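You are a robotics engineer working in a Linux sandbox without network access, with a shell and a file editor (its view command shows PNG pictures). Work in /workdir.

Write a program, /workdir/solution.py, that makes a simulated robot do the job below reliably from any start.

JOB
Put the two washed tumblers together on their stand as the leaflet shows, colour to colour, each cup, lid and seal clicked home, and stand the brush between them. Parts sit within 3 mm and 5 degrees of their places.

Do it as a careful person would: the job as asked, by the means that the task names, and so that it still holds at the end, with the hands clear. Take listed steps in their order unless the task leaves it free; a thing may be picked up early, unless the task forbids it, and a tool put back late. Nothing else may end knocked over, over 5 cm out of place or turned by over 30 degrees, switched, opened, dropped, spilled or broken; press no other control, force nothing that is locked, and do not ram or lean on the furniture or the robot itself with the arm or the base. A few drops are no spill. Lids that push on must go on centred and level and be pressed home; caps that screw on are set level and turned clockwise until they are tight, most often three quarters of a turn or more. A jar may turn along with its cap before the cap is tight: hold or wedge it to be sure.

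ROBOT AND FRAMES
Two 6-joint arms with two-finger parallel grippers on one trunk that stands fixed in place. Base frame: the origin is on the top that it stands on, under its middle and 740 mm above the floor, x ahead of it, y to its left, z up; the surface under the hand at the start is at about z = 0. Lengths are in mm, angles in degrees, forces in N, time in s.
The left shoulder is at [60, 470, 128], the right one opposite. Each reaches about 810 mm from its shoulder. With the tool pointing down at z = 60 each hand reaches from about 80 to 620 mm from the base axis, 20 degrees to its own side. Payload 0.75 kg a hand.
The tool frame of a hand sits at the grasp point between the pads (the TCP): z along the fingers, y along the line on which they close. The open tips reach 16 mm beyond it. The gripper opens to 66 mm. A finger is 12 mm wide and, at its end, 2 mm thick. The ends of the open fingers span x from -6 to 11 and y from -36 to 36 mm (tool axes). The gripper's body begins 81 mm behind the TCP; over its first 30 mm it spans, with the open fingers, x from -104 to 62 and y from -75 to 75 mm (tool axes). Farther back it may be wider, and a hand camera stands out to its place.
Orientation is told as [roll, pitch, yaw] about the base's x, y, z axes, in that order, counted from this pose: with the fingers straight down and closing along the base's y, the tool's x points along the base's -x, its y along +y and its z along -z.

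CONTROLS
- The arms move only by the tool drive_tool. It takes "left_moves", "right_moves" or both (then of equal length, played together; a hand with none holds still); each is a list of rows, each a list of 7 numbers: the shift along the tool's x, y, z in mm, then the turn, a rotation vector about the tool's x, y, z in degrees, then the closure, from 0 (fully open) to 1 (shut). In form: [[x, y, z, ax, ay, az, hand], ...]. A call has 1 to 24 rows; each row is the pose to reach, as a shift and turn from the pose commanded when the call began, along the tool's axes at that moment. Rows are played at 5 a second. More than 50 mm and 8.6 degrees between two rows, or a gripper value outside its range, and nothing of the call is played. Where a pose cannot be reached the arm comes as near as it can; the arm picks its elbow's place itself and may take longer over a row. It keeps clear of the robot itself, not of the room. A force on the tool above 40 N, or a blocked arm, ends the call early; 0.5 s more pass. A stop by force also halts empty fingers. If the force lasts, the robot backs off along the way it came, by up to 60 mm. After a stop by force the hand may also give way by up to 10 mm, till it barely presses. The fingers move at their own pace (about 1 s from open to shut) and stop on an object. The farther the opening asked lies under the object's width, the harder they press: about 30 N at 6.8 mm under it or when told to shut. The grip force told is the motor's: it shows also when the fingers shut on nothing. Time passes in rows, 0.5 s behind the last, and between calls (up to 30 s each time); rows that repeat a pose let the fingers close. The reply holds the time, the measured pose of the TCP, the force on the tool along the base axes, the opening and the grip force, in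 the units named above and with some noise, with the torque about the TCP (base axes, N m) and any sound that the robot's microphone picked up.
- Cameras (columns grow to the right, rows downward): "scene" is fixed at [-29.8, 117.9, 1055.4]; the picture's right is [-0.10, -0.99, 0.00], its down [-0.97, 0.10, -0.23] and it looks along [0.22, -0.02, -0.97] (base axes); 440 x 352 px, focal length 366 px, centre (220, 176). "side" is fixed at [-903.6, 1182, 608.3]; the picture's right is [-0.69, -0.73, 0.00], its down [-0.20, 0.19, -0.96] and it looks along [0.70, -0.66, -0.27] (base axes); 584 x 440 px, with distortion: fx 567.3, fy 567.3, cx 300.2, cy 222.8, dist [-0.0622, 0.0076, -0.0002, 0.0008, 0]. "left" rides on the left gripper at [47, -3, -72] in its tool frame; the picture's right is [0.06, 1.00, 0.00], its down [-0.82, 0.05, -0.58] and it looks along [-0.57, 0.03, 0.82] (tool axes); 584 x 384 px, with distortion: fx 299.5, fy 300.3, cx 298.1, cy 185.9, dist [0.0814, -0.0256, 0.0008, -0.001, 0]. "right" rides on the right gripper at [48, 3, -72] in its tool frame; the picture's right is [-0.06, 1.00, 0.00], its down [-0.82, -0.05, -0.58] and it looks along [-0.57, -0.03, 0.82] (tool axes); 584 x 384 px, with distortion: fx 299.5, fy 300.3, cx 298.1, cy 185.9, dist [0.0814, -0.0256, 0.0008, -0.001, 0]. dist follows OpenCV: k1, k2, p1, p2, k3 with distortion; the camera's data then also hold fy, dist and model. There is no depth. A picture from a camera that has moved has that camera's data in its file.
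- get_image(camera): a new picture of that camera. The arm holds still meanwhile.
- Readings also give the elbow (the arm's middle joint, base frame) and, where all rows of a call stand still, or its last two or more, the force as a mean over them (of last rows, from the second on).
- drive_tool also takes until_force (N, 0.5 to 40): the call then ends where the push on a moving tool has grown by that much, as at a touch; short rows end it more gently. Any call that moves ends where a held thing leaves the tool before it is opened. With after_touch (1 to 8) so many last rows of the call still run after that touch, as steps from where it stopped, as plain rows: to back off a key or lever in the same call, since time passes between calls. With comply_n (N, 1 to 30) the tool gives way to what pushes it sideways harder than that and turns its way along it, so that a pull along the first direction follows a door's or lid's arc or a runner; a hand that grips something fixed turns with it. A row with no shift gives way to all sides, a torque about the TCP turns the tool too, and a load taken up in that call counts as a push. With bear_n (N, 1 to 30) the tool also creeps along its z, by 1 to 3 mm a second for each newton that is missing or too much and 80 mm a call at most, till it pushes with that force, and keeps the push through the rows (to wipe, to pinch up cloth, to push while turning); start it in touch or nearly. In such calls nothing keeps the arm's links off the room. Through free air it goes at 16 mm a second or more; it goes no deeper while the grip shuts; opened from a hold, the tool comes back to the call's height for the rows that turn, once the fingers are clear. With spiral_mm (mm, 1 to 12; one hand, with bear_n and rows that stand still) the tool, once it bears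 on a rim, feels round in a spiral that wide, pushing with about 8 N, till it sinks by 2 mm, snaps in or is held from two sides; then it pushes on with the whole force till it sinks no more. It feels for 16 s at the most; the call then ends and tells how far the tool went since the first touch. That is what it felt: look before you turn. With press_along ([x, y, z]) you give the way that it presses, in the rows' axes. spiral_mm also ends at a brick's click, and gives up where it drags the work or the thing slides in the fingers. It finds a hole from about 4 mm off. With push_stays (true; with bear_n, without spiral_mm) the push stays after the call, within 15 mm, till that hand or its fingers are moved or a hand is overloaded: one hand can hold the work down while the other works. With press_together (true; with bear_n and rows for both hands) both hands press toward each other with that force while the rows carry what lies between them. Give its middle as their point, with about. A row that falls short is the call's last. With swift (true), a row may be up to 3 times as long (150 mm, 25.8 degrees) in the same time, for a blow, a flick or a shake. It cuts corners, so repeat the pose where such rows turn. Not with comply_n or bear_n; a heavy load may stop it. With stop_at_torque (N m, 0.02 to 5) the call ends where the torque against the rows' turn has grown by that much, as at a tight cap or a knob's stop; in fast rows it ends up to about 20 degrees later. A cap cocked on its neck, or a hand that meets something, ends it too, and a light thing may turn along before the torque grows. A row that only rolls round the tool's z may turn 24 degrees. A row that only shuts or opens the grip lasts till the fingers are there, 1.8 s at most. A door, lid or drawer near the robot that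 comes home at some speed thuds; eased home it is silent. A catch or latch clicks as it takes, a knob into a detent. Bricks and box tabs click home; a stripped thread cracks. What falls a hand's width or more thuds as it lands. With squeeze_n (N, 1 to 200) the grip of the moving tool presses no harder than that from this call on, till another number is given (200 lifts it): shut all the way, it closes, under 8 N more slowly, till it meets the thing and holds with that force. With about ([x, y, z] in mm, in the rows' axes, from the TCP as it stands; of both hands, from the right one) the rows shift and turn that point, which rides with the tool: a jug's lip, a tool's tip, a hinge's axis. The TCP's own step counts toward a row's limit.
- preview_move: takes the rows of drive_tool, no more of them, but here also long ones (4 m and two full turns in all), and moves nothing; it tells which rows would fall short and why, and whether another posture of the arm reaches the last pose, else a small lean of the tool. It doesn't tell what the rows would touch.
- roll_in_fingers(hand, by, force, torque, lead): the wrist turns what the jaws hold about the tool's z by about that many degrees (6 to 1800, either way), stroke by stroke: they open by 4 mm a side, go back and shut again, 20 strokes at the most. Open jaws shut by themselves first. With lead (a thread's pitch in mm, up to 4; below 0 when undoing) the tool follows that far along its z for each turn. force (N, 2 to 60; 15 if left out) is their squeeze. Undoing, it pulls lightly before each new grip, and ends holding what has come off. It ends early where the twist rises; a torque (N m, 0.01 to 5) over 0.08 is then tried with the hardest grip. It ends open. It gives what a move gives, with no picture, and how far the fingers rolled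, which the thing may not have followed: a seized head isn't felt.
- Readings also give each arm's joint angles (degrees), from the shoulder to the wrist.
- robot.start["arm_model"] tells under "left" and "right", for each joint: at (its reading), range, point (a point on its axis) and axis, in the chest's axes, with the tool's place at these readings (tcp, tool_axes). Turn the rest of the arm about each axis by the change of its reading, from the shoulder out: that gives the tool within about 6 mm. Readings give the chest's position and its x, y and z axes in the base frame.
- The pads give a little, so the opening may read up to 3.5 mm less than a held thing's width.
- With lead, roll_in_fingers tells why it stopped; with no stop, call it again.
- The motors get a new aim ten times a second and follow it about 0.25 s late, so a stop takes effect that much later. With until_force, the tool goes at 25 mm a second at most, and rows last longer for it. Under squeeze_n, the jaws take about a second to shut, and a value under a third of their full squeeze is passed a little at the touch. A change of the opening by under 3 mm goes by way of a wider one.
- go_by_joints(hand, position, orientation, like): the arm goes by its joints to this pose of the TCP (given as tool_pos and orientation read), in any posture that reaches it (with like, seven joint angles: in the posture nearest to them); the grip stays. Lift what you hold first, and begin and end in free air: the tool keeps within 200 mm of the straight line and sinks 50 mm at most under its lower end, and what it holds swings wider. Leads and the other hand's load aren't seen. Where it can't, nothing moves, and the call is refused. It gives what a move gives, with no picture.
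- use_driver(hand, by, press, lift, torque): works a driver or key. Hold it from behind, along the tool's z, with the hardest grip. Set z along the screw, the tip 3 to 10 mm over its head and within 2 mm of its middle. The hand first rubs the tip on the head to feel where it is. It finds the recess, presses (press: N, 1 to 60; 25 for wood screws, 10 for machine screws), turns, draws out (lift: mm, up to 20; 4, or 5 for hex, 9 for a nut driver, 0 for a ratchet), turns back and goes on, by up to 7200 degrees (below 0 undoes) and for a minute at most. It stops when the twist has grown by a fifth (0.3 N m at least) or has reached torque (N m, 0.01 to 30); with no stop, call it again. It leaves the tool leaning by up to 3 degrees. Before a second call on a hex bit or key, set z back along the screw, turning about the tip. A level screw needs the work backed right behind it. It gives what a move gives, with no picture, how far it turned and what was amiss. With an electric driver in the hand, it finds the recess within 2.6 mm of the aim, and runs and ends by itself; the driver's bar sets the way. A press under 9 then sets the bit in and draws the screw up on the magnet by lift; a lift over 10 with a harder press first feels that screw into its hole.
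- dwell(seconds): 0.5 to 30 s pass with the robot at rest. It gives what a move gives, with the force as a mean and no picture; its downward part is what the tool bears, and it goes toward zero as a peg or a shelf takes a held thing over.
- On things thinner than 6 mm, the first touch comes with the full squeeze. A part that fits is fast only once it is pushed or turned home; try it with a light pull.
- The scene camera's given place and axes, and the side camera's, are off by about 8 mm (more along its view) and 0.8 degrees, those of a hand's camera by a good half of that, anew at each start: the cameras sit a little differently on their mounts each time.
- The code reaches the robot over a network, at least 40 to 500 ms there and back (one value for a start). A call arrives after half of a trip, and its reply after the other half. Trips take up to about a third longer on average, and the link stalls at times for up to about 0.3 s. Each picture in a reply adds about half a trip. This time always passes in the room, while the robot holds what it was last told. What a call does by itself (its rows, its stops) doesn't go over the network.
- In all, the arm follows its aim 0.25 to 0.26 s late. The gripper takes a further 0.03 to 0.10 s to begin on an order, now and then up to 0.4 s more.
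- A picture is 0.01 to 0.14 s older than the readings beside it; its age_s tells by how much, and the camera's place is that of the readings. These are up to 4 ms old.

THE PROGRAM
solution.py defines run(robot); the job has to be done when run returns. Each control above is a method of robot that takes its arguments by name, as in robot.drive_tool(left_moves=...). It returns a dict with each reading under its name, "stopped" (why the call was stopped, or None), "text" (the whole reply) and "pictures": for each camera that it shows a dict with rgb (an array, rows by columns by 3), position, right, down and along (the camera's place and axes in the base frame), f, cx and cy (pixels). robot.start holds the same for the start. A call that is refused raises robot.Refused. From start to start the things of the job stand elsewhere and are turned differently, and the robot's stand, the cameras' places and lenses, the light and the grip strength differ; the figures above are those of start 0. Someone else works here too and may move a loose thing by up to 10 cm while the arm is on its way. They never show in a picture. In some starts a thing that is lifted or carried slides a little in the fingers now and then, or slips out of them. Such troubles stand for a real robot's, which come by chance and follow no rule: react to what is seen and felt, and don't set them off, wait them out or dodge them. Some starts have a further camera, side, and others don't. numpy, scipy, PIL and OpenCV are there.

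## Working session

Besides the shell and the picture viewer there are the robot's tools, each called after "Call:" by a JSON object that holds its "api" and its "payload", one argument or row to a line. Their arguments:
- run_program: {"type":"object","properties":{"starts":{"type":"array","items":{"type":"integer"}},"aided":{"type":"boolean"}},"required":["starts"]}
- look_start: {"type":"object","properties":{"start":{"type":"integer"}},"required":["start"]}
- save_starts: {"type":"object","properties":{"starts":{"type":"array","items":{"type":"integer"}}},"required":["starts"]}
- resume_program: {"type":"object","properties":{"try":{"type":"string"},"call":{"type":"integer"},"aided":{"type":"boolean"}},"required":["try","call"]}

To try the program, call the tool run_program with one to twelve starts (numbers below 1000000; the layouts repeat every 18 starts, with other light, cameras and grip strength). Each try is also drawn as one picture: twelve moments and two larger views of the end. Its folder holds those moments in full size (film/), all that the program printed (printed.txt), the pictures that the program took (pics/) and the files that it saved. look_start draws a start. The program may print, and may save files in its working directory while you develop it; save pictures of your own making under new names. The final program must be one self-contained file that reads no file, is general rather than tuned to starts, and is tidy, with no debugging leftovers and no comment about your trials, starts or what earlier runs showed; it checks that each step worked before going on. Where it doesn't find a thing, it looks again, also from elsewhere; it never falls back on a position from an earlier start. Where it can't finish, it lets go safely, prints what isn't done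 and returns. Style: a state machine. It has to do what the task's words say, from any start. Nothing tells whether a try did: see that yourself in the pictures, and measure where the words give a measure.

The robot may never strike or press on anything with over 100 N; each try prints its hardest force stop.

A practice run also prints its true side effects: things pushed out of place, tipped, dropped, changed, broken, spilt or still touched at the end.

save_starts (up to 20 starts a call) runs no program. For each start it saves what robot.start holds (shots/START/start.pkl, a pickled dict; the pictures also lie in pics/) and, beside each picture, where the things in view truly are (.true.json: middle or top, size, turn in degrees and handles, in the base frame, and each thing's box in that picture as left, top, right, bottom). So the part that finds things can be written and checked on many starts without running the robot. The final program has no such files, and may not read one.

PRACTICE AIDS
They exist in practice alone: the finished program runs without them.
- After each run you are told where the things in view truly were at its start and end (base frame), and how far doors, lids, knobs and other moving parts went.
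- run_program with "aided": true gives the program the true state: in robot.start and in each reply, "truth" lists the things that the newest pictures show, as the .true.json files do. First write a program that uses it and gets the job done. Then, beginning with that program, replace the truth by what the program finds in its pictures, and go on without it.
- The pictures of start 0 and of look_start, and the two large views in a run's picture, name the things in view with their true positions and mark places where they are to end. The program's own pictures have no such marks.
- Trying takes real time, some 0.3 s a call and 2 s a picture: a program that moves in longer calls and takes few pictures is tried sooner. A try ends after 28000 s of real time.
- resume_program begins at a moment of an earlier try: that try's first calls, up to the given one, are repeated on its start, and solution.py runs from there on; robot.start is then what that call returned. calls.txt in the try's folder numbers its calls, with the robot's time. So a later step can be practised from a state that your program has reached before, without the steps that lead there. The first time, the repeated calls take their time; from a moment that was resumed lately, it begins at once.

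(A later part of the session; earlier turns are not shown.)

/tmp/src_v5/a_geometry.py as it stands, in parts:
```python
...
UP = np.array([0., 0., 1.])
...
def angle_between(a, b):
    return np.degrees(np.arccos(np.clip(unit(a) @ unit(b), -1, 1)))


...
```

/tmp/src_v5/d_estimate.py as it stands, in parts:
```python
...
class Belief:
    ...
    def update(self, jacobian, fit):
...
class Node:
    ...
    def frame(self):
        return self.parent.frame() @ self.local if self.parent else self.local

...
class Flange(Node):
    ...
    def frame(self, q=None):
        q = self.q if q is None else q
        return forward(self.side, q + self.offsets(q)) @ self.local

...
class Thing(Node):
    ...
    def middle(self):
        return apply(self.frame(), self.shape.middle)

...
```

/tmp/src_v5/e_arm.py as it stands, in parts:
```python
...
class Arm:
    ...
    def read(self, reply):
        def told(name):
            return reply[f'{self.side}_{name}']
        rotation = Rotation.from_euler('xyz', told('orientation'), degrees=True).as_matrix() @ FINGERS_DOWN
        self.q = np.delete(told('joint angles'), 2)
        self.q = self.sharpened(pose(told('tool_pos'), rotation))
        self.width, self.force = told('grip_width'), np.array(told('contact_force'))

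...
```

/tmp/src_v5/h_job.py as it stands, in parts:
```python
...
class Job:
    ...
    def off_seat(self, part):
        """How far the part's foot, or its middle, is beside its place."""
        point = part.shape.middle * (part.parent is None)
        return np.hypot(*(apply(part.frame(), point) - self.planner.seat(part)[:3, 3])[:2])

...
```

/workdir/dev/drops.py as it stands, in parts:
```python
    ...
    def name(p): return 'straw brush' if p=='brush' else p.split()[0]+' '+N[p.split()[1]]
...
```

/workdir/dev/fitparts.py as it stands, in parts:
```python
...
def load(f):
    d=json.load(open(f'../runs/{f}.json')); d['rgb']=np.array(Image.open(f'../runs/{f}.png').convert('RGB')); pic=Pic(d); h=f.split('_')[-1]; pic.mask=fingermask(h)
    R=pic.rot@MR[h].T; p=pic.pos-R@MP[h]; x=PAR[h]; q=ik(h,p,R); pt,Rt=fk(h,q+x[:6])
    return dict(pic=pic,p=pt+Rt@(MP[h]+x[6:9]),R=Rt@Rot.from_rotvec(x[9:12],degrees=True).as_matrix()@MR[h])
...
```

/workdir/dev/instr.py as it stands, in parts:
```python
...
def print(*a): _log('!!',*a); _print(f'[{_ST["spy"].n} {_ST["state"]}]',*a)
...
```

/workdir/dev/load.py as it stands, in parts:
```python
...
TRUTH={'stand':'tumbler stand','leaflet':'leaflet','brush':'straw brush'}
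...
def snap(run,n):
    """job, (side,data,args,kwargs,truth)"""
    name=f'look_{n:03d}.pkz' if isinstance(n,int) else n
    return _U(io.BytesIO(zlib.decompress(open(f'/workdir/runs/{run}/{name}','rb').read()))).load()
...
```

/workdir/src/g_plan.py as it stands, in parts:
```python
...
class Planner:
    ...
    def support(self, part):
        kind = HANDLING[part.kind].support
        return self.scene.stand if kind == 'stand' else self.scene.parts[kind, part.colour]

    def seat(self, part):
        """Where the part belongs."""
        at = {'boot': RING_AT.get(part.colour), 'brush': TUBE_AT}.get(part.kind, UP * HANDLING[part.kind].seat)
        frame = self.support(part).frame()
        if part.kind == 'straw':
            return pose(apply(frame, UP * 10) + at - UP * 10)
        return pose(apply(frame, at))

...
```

```bash
cd /workdir && export OMP_NUM_THREADS=1; (timeout 570 python dev/cover.py dropped all 6 $(seq 0 8) > /tmp/c_a.txt 2>&1 &) ; timeout 570 python dev/cover.py dropped all 6 $(seq 9 17) > /tmp/c_b.txt 2>&1; sleep 5; cat /tmp/c_a.txt; echo; cat /tmp/c_b.txt
```

```text
FAIL 0 1 0 orange boot tilt 90 at [100. 192.  30.] yaw 95 hop 0
FAIL 0 1 4 orange boot tilt 90 at [ 31. 202.  30.] yaw -121 hop 0
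FAIL 0 7 1 orange seal tilt 51 at [406. -45.  12.] yaw 129 hop 0
FAIL 0 7 2 orange seal tilt 90 at [ 442. -159.   13.] yaw -17 hop 0
FAIL 0 10 1 brush tilt 90 at [354. -53.   5.] yaw 142 hop 0
FAIL 0 10 4 brush tilt 90 at [ 348. -103.    5.] yaw 34 hop 0
FAIL 1 0 1 teal boot tilt 90 at [201. -50.  30.] yaw 155 hop 0
FAIL 1 1 0 orange boot tilt 90 at [455.  31.  30.] yaw 110 hop 0
FAIL 1 1 3 orange boot tilt 90 at [452. -14.  30.] yaw 149 hop 0
FAIL 1 7 3 orange seal tilt 51 at [315. -67.  12.] yaw -178 hop 0
FAIL 1 10 1 brush tilt 90 at [309. -71.   5.] yaw 26 hop 0
FAIL 1 10 2 brush tilt 90 at [ 208. -389.    5.] yaw 158 hop 0
FAIL 1 10 3 brush tilt 90 at [391.  84.   5.] yaw -92 hop 0
FAIL 1 10 5 brush tilt 90 at [ 274. -151.    5.] yaw 73 hop 0
FAIL 2 1 0 orange boot tilt 90 at [462. -54.  30.] yaw 149 hop 0
FAIL 2 1 5 orange boot tilt 90 at [ 440. -108.   30.] yaw 46 hop 0
FAIL 2 7 0 orange seal tilt 90 at [ 375. -242.   13.] yaw 167 hop 0
FAIL 2 7 2 orange seal tilt 51 at [ 307. -215.   12.] yaw 148 hop 0
Traceback (most recent call last):
  File "/workdir/dev/cover.py", line 32, in <module>
    plan=pl.plan(part)
  File "/workdir/src/g_plan.py", line 200, in plan
    plans = [replace(pick, cost=pick.cost + place(pick.arm, pick.lean)[0]) for pick in picks]
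                                            ~~~~~^^^^^^^^^^^^^^^^^^^^^
  File "/workdir/src/g_plan.py", line 197, in <lambda>
    place = functools.cache(lambda arm, lean: self.best_place(room, arm, part, lean, self.seat(part),
                                              ~~~~~~~~~~~~~~~^^^^^^^^^^^^^^^^^^^^^^^^^^^^^^^^^^^^^^^^
  File "/workdir/src/g_plan.py", line 173, in best_place
    return self.cheapest(room, arm, options, entry + HOVER, HANDLING[part.kind].opening)
           ~~~~~~~~~~~~~^^^^^^^^^^^^^^^^^^^^^^^^^^^^^^^^^^^^^^^^^^^^^^^^^^^^^^^^^^^^^^^^
  File "/workdir/src/g_plan.py", line 147, in cheapest
    tips, body = room.gaps(arm, arm.solve(frame), width)
                 ~~~~~~~~~^^^^^^^^^^^^^^^^^^^^^^^^^^^^^^
  File "/workdir/src/g_plan.py", line 102, in gaps
    points, berth = arm.body(q, width, load)
                    ~~~~~~~~^^^^^^^^^^^^^^^^
  File "/workdir/src/e_arm.py", line 90, in body
    forearm = np.linspace(apply(frame, (0, 0, -200)), elbow_at(self.side, q), 7)
                                                      ~~~~~~~~^^^^^^^^^^^^^^
  File "/workdir/src/a_geometry.py", line 121, in elbow_at
    return SHOULDER[side] + turn(2, q[0] * JOINT_SIGN[side][0]) @ turn(1, q[1]) @ LINKS[1]
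                                    ~^^^
TypeError: 'NoneType' object is not subscriptable

FAIL 9 0 1 teal boot tilt 90 at [ 371. -500.   30.] yaw -102 hop 0
FAIL 9 9 5 orange straw tilt 90 at [458. -96.   4.] yaw -82 hop 0
FAIL 9 10 4 brush tilt 90 at [ 394. -292.    5.] yaw 54 hop 0
FAIL 10 1 4 orange boot tilt 90 at [ 195. -188.   30.] yaw 2 hop 0
FAIL 10 2 4 teal cup tilt 87 at [418.  51.  28.] yaw -76 hop 0
FAIL 10 7 0 orange seal tilt 90 at [ 257. -240.   13.] yaw 114 hop 0
FAIL 10 7 3 orange seal tilt 90 at [ 288. -211.   13.] yaw 175 hop 0
FAIL 10 7 5 orange seal tilt 51 at [ 449. -107.   12.] yaw -70 hop 0
FAIL 10 10 1 brush tilt 90 at [ 308. -249.    5.] yaw 60 hop 0
FAIL 11 0 3 teal boot tilt 90 at [305.  17.  30.] yaw -68 hop 0
FAIL 11 0 5 teal boot tilt 90 at [290. -47.  30.] yaw -29 hop 0
FAIL 11 1 5 orange boot tilt 90 at [270. -73.  30.] yaw 85 hop 0
FAIL 11 3 1 orange cup tilt 87 at [497. 225.  28.] yaw -60 hop 0
FAIL 11 6 2 teal seal tilt 90 at [287. -51.  13.] yaw -90 hop 0
FAIL 11 7 2 orange seal tilt 51 at [458. -60.  12.] yaw -68 hop 0
FAIL 12 1 0 orange boot tilt 90 at [285. 186.  30.] yaw 118 hop 0
FAIL 12 7 0 orange seal tilt 90 at [ 386. -294.   13.] yaw 23 hop 0
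FAIL 12 9 3 orange straw tilt 90 at [ 383. -135.    4.] yaw 14 hop 0
FAIL 12 10 0 brush tilt 90 at [ 322. -474.    5.] yaw -135 hop 0
FAIL 12 10 1 brush tilt 90 at [ 392. -442.    5.] yaw -104 hop 0
FAIL 13 3 0 orange cup tilt 87 at [415. 127.  28.] yaw -82 hop 0
FAIL 13 5 4 orange lid tilt 0 at [ 412. -178.   11.] yaw 0 hop 0
FAIL 13 6 3 teal seal tilt 51 at [416.  -1.  12.] yaw -110 hop 0
FAIL 13 7 0 orange seal tilt 90 at [ 226. -147.   13.] yaw 69 hop 0
FAIL 13 7 5 orange seal tilt 51 at [ 236. -192.   12.] yaw -45 hop 0
FAIL 13 8 5 teal straw tilt 90 at [ 183. -486.    4.] yaw -67 hop 0
FAIL 13 10 4 brush tilt 90 at [ 354. -193.    5.] yaw 76 hop 0
FAIL 14 0 4 teal boot tilt 90 at [ 360. -125.   30.] yaw 51 hop 0
FAIL 14 6 0 teal seal tilt 51 at [307.  84.  12.] yaw 116 hop 0
FAIL 14 6 2 teal seal tilt 51 at [339.  70.  12.] yaw 179 hop 0
FAIL 14 10 1 brush tilt 90 at [ 442. -152.    5.] yaw -15 hop 0
FAIL 14 10 4 brush tilt 90 at [ 195. -492.    5.] yaw -68 hop 0
FAIL 15 1 1 orange boot tilt 90 at [276.   4.  30.] yaw 28 hop 0
FAIL 15 1 5 orange boot tilt 90 at [206. -65.  30.] yaw -17 hop 0
FAIL 15 7 4 orange seal tilt 90 at [ 327. -275.   13.] yaw 170 hop 0
FAIL 15 9 4 orange straw tilt 90 at [ 408. -200.    4.] yaw 39 hop 0
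FAIL 15 10 3 brush tilt 90 at [ 400. -268.    5.] yaw 161 hop 0
FAIL 16 0 3 teal boot tilt 90 at [382.  61.  30.] yaw 126 hop 0
FAIL 16 0 5 teal boot tilt 90 at [486. -76.  30.] yaw 35 hop 0
FAIL 16 1 2 orange boot tilt 90 at [346. 140.  30.] yaw 103 hop 0
FAIL 16 7 3 orange seal tilt 51 at [ 239. -105.   12.] yaw -110 hop 0
FAIL 17 1 1 orange boot tilt 90 at [181.   4.  30.] yaw 0 hop 0
FAIL 17 1 3 orange boot tilt 90 at [120.  47.  30.] yaw -156 hop 0
FAIL 17 1 5 orange boot tilt 90 at [81. 23. 30.] yaw 107 hop 0
FAIL 17 7 2 orange seal tilt 90 at [ 408. -123.   13.] yaw 135 hop 0
{('boot', 90): '15/52', ('boot', 0): '0/56', ('cup', 87): '3/45', ('cup', 0): '0/63', ('lid', 0): '1/108', ('seal', 51): '7/39', ('seal', 90): '7/41', ('seal', 0): '0/28', ('straw', 90): '4/108', ('brush', 90): '8/54'}
```

```bash
cd /workdir && cat > /tmp/t.py <<'E'
exec(open('/workdir/dev/load.py').read())
for run in sorted(glob.glob('runs/024_*')):
    job,_=snap(run[5:],'end.pkz'); out=[]
    T={}
    for n,k,kw,r in pickle.load(open(run+'/log.pkl','rb')):
        t=r.get('truth'); T.update({} if t is None else {x['name']:x for x in (t['things'] if isinstance(t,dict) else t)})
    for p in job.parts[8:]:
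        if p not in job.home: continue
        s=job.planner.seat(p); t=T[TRUTH[p.name]]['tilt']; sup=job.planner.support(p).frame()
        out.append(f"{p.name[0]}: tilt {angle_between(p.frame()[:3,2],UP):.1f} (true {min(t,180-t)}) mid {np.hypot(*(p.middle()-s[:3,3])[:2]):.1f} foot {job.off_seat(p):.1f} z {p.frame()[2,3]-s[2,3]:+.1f}")
    print(run[5:],' | '.join(out))
E
python /tmp/t.py; grep -h -A14 ' insert .*straw' runs/024_start4[2-5]/log.txt | grep -v look | cut -c1-120 | head -70
```

```text
024_start16 t: tilt 0.3 (true 0) mid 0.8 foot 1.2 z +0.8 | o: tilt 0.2 (true 0) mid 0.2 foot 0.3 z +0.8 | b: tilt 0.3 (true 0) mid 1.5 foot 1.9 z +0.4
024_start33 t: tilt 0.1 (true 0) mid 0.8 foot 0.7 z +0.6 | o: tilt 0.4 (true 0) mid 0.8 foot 1.3 z +0.4
024_start36 t: tilt 0.4 (true 0) mid 0.7 foot 1.2 z +0.9 | o: tilt 0.1 (true 0) mid 0.5 foot 0.5 z +0.8 | b: tilt 0.2 (true 0) mid 0.8 foot 1.1 z +0.3
024_start39 t: tilt 0.3 (true 0) mid 0.5 foot 1.0 z +1.0 | o: tilt 0.4 (true 0) mid 0.5 foot 0.5 z +0.9 | b: tilt 0.3 (true 0) mid 0.5 foot 0.9 z +0.3
024_start40 t: tilt 0.1 (true 0) mid 0.3 foot 0.2 z +0.7 | o: tilt 0.2 (true 0) mid 0.4 foot 0.1 z +0.8 | b: tilt 0.5 (true 0) mid 0.2 foot 0.8 z +0.1
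024_start41 t: tilt 0.3 (true 0) mid 1.0 foot 1.4 z +1.0 | o: tilt 0.0 (true 0) mid 0.7 foot 0.7 z +1.1 | b: tilt 0.2 (true 0) mid 0.4 foot 0.3 z +0.6
024_start42 t: tilt 0.0 (true 0) mid 1.0 foot 1.0 z +0.5 | o: tilt 0.7 (true 1) mid 1.1 foot 2.1 z +1.0 | b: tilt 3.1 (true 3) mid 2.8 foot 1.9 z +0.4
024_start43 t: tilt 0.4 (true 0) mid 0.5 foot 0.4 z +0.5 | o: tilt 0.2 (true 0) mid 0.5 foot 0.4 z +0.3 | b: tilt 0.3 (true 0) mid 1.2 foot 1.5 z +0.2
024_start44 t: tilt 0.5 (true 0) mid 0.9 foot 1.6 z +0.7 | o: tilt 0.3 (true 0) mid 1.0 foot 1.4 z +0.9 | b: tilt 0.4 (true 0) mid 1.0 foot 0.6 z +0.3
024_start45 t: tilt 0.2 (true 0) mid 0.6 foot 0.8 z +0.8 | o: tilt 0.6 (true 0) mid 0.5 foot 1.2 z +1.1 | b: tilt 0.1 (true 0) mid 1.2 foot 1.1 z +0.5
024_start46 t: tilt 0.3 (true 0) mid 0.6 foot 0.4 z +1.0 | o: tilt 0.1 (true 0) mid 0.8 foot 1.0 z +1.1 | b: tilt 0.4 (true 0) mid 0.9 foot 1.1 z +0.2
024_start47 t: tilt 0.4 (true 0) mid 0.9 foot 0.7 z +0.9 | o: tilt 0.2 (true 0) mid 0.6 foot 0.8 z +1.1 | b: tilt 0.1 (true 0) mid 0.3 foot 0.5 z +0.3
  [307 t493] insert teal straw est [ -0.23  -0.57 128.03] axis [-0.05  0.42] true [0, -2, 127]
      #308 t494 r z301.1 F[0.0, -0.2, 0.8] w6.7 true [281, -113, 228] t0 rel [0, -1, 123]  
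      #309 t495 r z297.0 F[-0.6, -0.1, 0.7] w6.7 true [281, -113, 224] t0 rel [0, -1, 119]  
      #310 t496 r z292.0 F[-1.0, 1.2, 0.5] w6.7 true [281, -114, 219] t0 rel [0, 0, 114]  
      #312 t498 r z253.8 F[0.6, 0.9, 0.7] w6.7 true [281, -114, 180] t1 rel [0, -1, 75]  
      #313 t500 r z214.9 F[-0.5, -0.1, 0.4] w6.7 true [281, -113, 141] t0 rel [0, -1, 36]  
      #314 t502 r z187.5 F[0.4, 0.1, 2.2] w6.7 true [281, -113, 113] t0 rel [0, -1, 8]  
      #315 t502 r z184.7 F[-0.2, 0.0, 1.2] w6.7 true [281, -113, 111] t0 rel [0, -1, 6]  
      #316 t503 r z181.8 F[0.0, 0.2, 1.0] w6.7 true [281, -113, 108] t0 rel [0, -1, 3]  
      #317 t504 r z180.1 F[-1.0, -0.6, 3.5] w6.7 true [282, -112, 106] t0 rel [1, 0, 1]  
      #318 t505 r z179.9 F[-0.2, -1.7, 9.6] w6.7 true [282, -113, 106] t0 rel [1, -1, 1]  
      #319 t506 r z179.9 F[-0.4, -1.1, 11.5] w6.7 true [282, -113, 106] t0 rel [1, -1, 1]  
      #320 t507 r z179.9 F[-0.9, 0.0, 13.2] w6.7 true [282, -112, 106] t0 rel [1, 0, 1]  
  [320 t507] release teal straw est [2.56 3.   0.2 ] axis [-0.61 -0.5 ] true [1, 0, 1]
--
  [350 t559] insert orange straw est [  0.5   -0.88 127.9 ] axis [-0.07  0.25] true [1, -1, 127]
      #351 t560 r z302.8 F[0.1, 0.2, 1.5] w6.7 true [295, -1, 229] t0 rel [1, 0, 124]  
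      #352 t561 r z298.7 F[-0.2, 0.4, 1.0] w6.7 true [294, -2, 224] t0 rel [0, -1, 119]  
      #353 t562 r z295.2 F[-0.3, -0.3, 1.0] w6.7 true [294, -2, 221] t0 rel [0, -1, 116]  
      #355 t564 r z256.8 F[-0.2, -0.5, 0.5] w6.7 true [295, -1, 182] t1 rel [1, 0, 77]  
      #356 t566 r z217.6 F[-0.1, 0.6, 1.3] w6.7 true [294, -1, 142] t0 rel [0, 0, 37]  
      #357 t567 r z188.2 F[0.9, -0.5, 1.1] w6.7 true [294, -1, 113] t0 rel [0, 0, 8]  
      #358 t568 r z185.0 F[-1.2, 0.3, 1.1] w6.7 true [294, -2, 110] t0 rel [0, -1, 5]  
      #359 t569 r z182.6 F[0.1, 0.1, 0.9] w6.7 true [294, -1, 107] t0 rel [0, 0, 2]  
      #360 t570 r z181.4 F[-0.3, -0.7, 3.6] w6.7 true [294, -1, 106] t1 rel [0, 0, 1]  
      #361 t571 r z181.4 F[-1.9, -0.6, 5.4] w6.7 true [295, -1, 106] t1 rel [1, 0, 1]  
      #362 t572 r z181.3 F[-1.5, 0.5, 8.3] w6.7 true [295, -1, 106] t1 rel [1, 0, 1]  
  [362 t572] release orange straw est [2.13 1.73 0.94] axis [-0.84 -0.76] true [1, 0, 1]
      #363 t573 r z182.0 F[-0.9, 1.4, 0.2] w6.7 true [295, 0, 107] t1  
--
  [290 t488] insert teal straw est [ -0.07  -0.34 129.02] axis [ 0.15 -0.14] true [0, -2, 129]
      #291 t490 r z291.1 F[1.5, 0.3, 1.8] w6.7 true [295, -62, 229] t180 rel [0, -2, 124]  
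      #292 t491 r z286.9 F[0.4, 0.5, 2.0] w6.7 true [295, -62, 225] t180 rel [0, -2, 120]  
      #293 t492 r z282.5 F[-0.7, 0.7, 0.4] w6.7 true [295, -61, 220] t180 rel [0, -1, 115]  
      #295 t494 r z241.8 F[0.3, 0.6, 1.3] w6.7 true [294, -60, 180] t180 rel [-1, 0, 75]  
      #296 t496 r z201.4 F[-0.2, 0.5, 2.1] w6.7 true [294, -59, 140] t180 rel [-1, 1, 35]  
      #297 t497 r z172.5 F[-0.2, 1.0, 0.8] w6.7 true [294, -59, 111] t180 rel [-1, 1, 6]  
      #298 t498 r z167.5 F[0.8, -0.4, 3.8] w6.7 true [294, -60, 106] t180 rel [-1, 0, 1]  
      #299 t499 r z167.3 F[-0.9, -2.6, 6.5] w6.7 true [294, -59, 106] t180 rel [0, 1, 1]  
      #300 t500 r z167.2 F[-0.5, -1.0, 8.0] w6.7 true [294, -59, 106] t180 rel [0, 1, 1]  
      #301 t501 r z167.2 F[-0.3, -0.7, 9.7] w6.7 true [294, -59, 106] t180 rel [-1, 1, 1]  
  [301 t501] release teal straw est [2.04 0.97 1.51] axis [-0.77 -0.03] true [-1, 1, 1]
      #302 t502 r z167.3 F[0.8, -0.9, 1.4] w6.7 true [294, -59, 106] t180  
      #303 t504 r z167.2 F[1.0, -1.1, 0.0] w27.5 true [294, -59, 106] t180  
--
  [325 t545] insert orange straw est [  0.19   0.01 129.74] axis [-0.08  0.14] true [0, -1, 129]
      #326 t546 r z303.0 F[-0.1, -0.1, 1.5] w6.7 true [289, -173, 231] t0 rel [0, -1, 126]  
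      #327 t547 r z298.1 F[0.1, -0.1, 2.1] w6.7 true [288, -173, 226] t1 rel [-1, -1, 121]  
      #328 t548 r z296.5 F[0.3, 0.6, 0.1] w6.7 true [289, -173, 225] t1 rel [0, -1, 120]  
      #329 t549 r z292.5 F[1.1, 0.9, 0.6] w6.7 true [288, -173, 221] t1 rel [-1, -1, 116]  
      #331 t552 r z253.6 F[-0.4, 0.3, 1.5] w6.7 true [290, -172, 182] t0 rel [1, 0, 77]  
      #332 t553 r z214.9 F[0.2, 0.2, 1.1] w6.7 true [290, -172, 144] t0 rel [1, 0, 39]  
      #333 t555 r z183.5 F[0.2, -0.3, 1.2] w6.7 true [291, -172, 113] t0 rel [1, 0, 8]  
      #334 t556 r z177.6 F[-1.1, 0.9, 1.0] w6.7 true [288, -173, 107] t0 rel [-1, -1, 2]  
      #335 t557 r z176.7 F[-1.2, -1.1, 4.2] w6.7 true [289, -172, 106] t1 rel [0, 0, 1]  
      #336 t558 r z176.9 F[-0.5, -0.5, 7.7] w6.7 true [289, -172, 106] t1 rel [0, 0, 1]  
      #337 t559 r z176.9 F[0.3, -1.8, 8.8] w6.7 true [290, -172, 106] t1 rel [1, 0, 1]  
  [337 t559] release orange straw est [0.89 2.07 1.91] axis [ 0.33 -0.55] true [1, 0, 1]
      #338 t560 r z177.0 F[-1.3, -0.2, 0.6] w6.7 true [290, -172, 106] t1  
--
  [323 t580] insert teal straw est [ -0.19  -0.28 128.82] axis [-0.04 -0.04] true [0, 1, 128]
      #324 t581 r z314.5 F[0.6, 0.1, 2.1] w6.7 true [433, -143, 228] t0 rel [0, 1, 123]  
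      #325 t582 r z310.4 F[1.0, -0.4, 0.8] w6.7 true [432, -143, 224] t0 rel [-1, 1, 119]  
      #326 t584 r z305.5 F[1.0, -0.1, 2.1] w6.7 true [432, -143, 219] t0 rel [-1, 1, 114]  
      #328 t587 r z264.9 F[0.3, 0.4, 2.1] w6.7 true [433, -143, 178] t0 rel [0, 1, 73]  
      #329 t588 r z223.7 F[0.7, -0.6, 1.4] w6.7 true [433, -144, 137] t1 rel [0, 0, 32]  
      #330 t590 r z199.2 F[-0.2, -0.1, 1.6] w6.7 true [433, -143, 113] t1 rel [0, 1, 8]  
      #331 t591 r z194.5 F[0.2, -0.7, -0.3] w6.7 true [433, -144, 108] t1 rel [0, 0, 3]  
      #332 t593 r z192.3 F[-0.1, -1.3, 2.5] w6.7 true [434, -143, 106] t1 rel [1, 1, 1]  
      #333 t594 r z192.3 F[-1.8, -0.8, 4.3] w6.7 true [434, -143, 106] t1 rel [1, 0, 1]  
```

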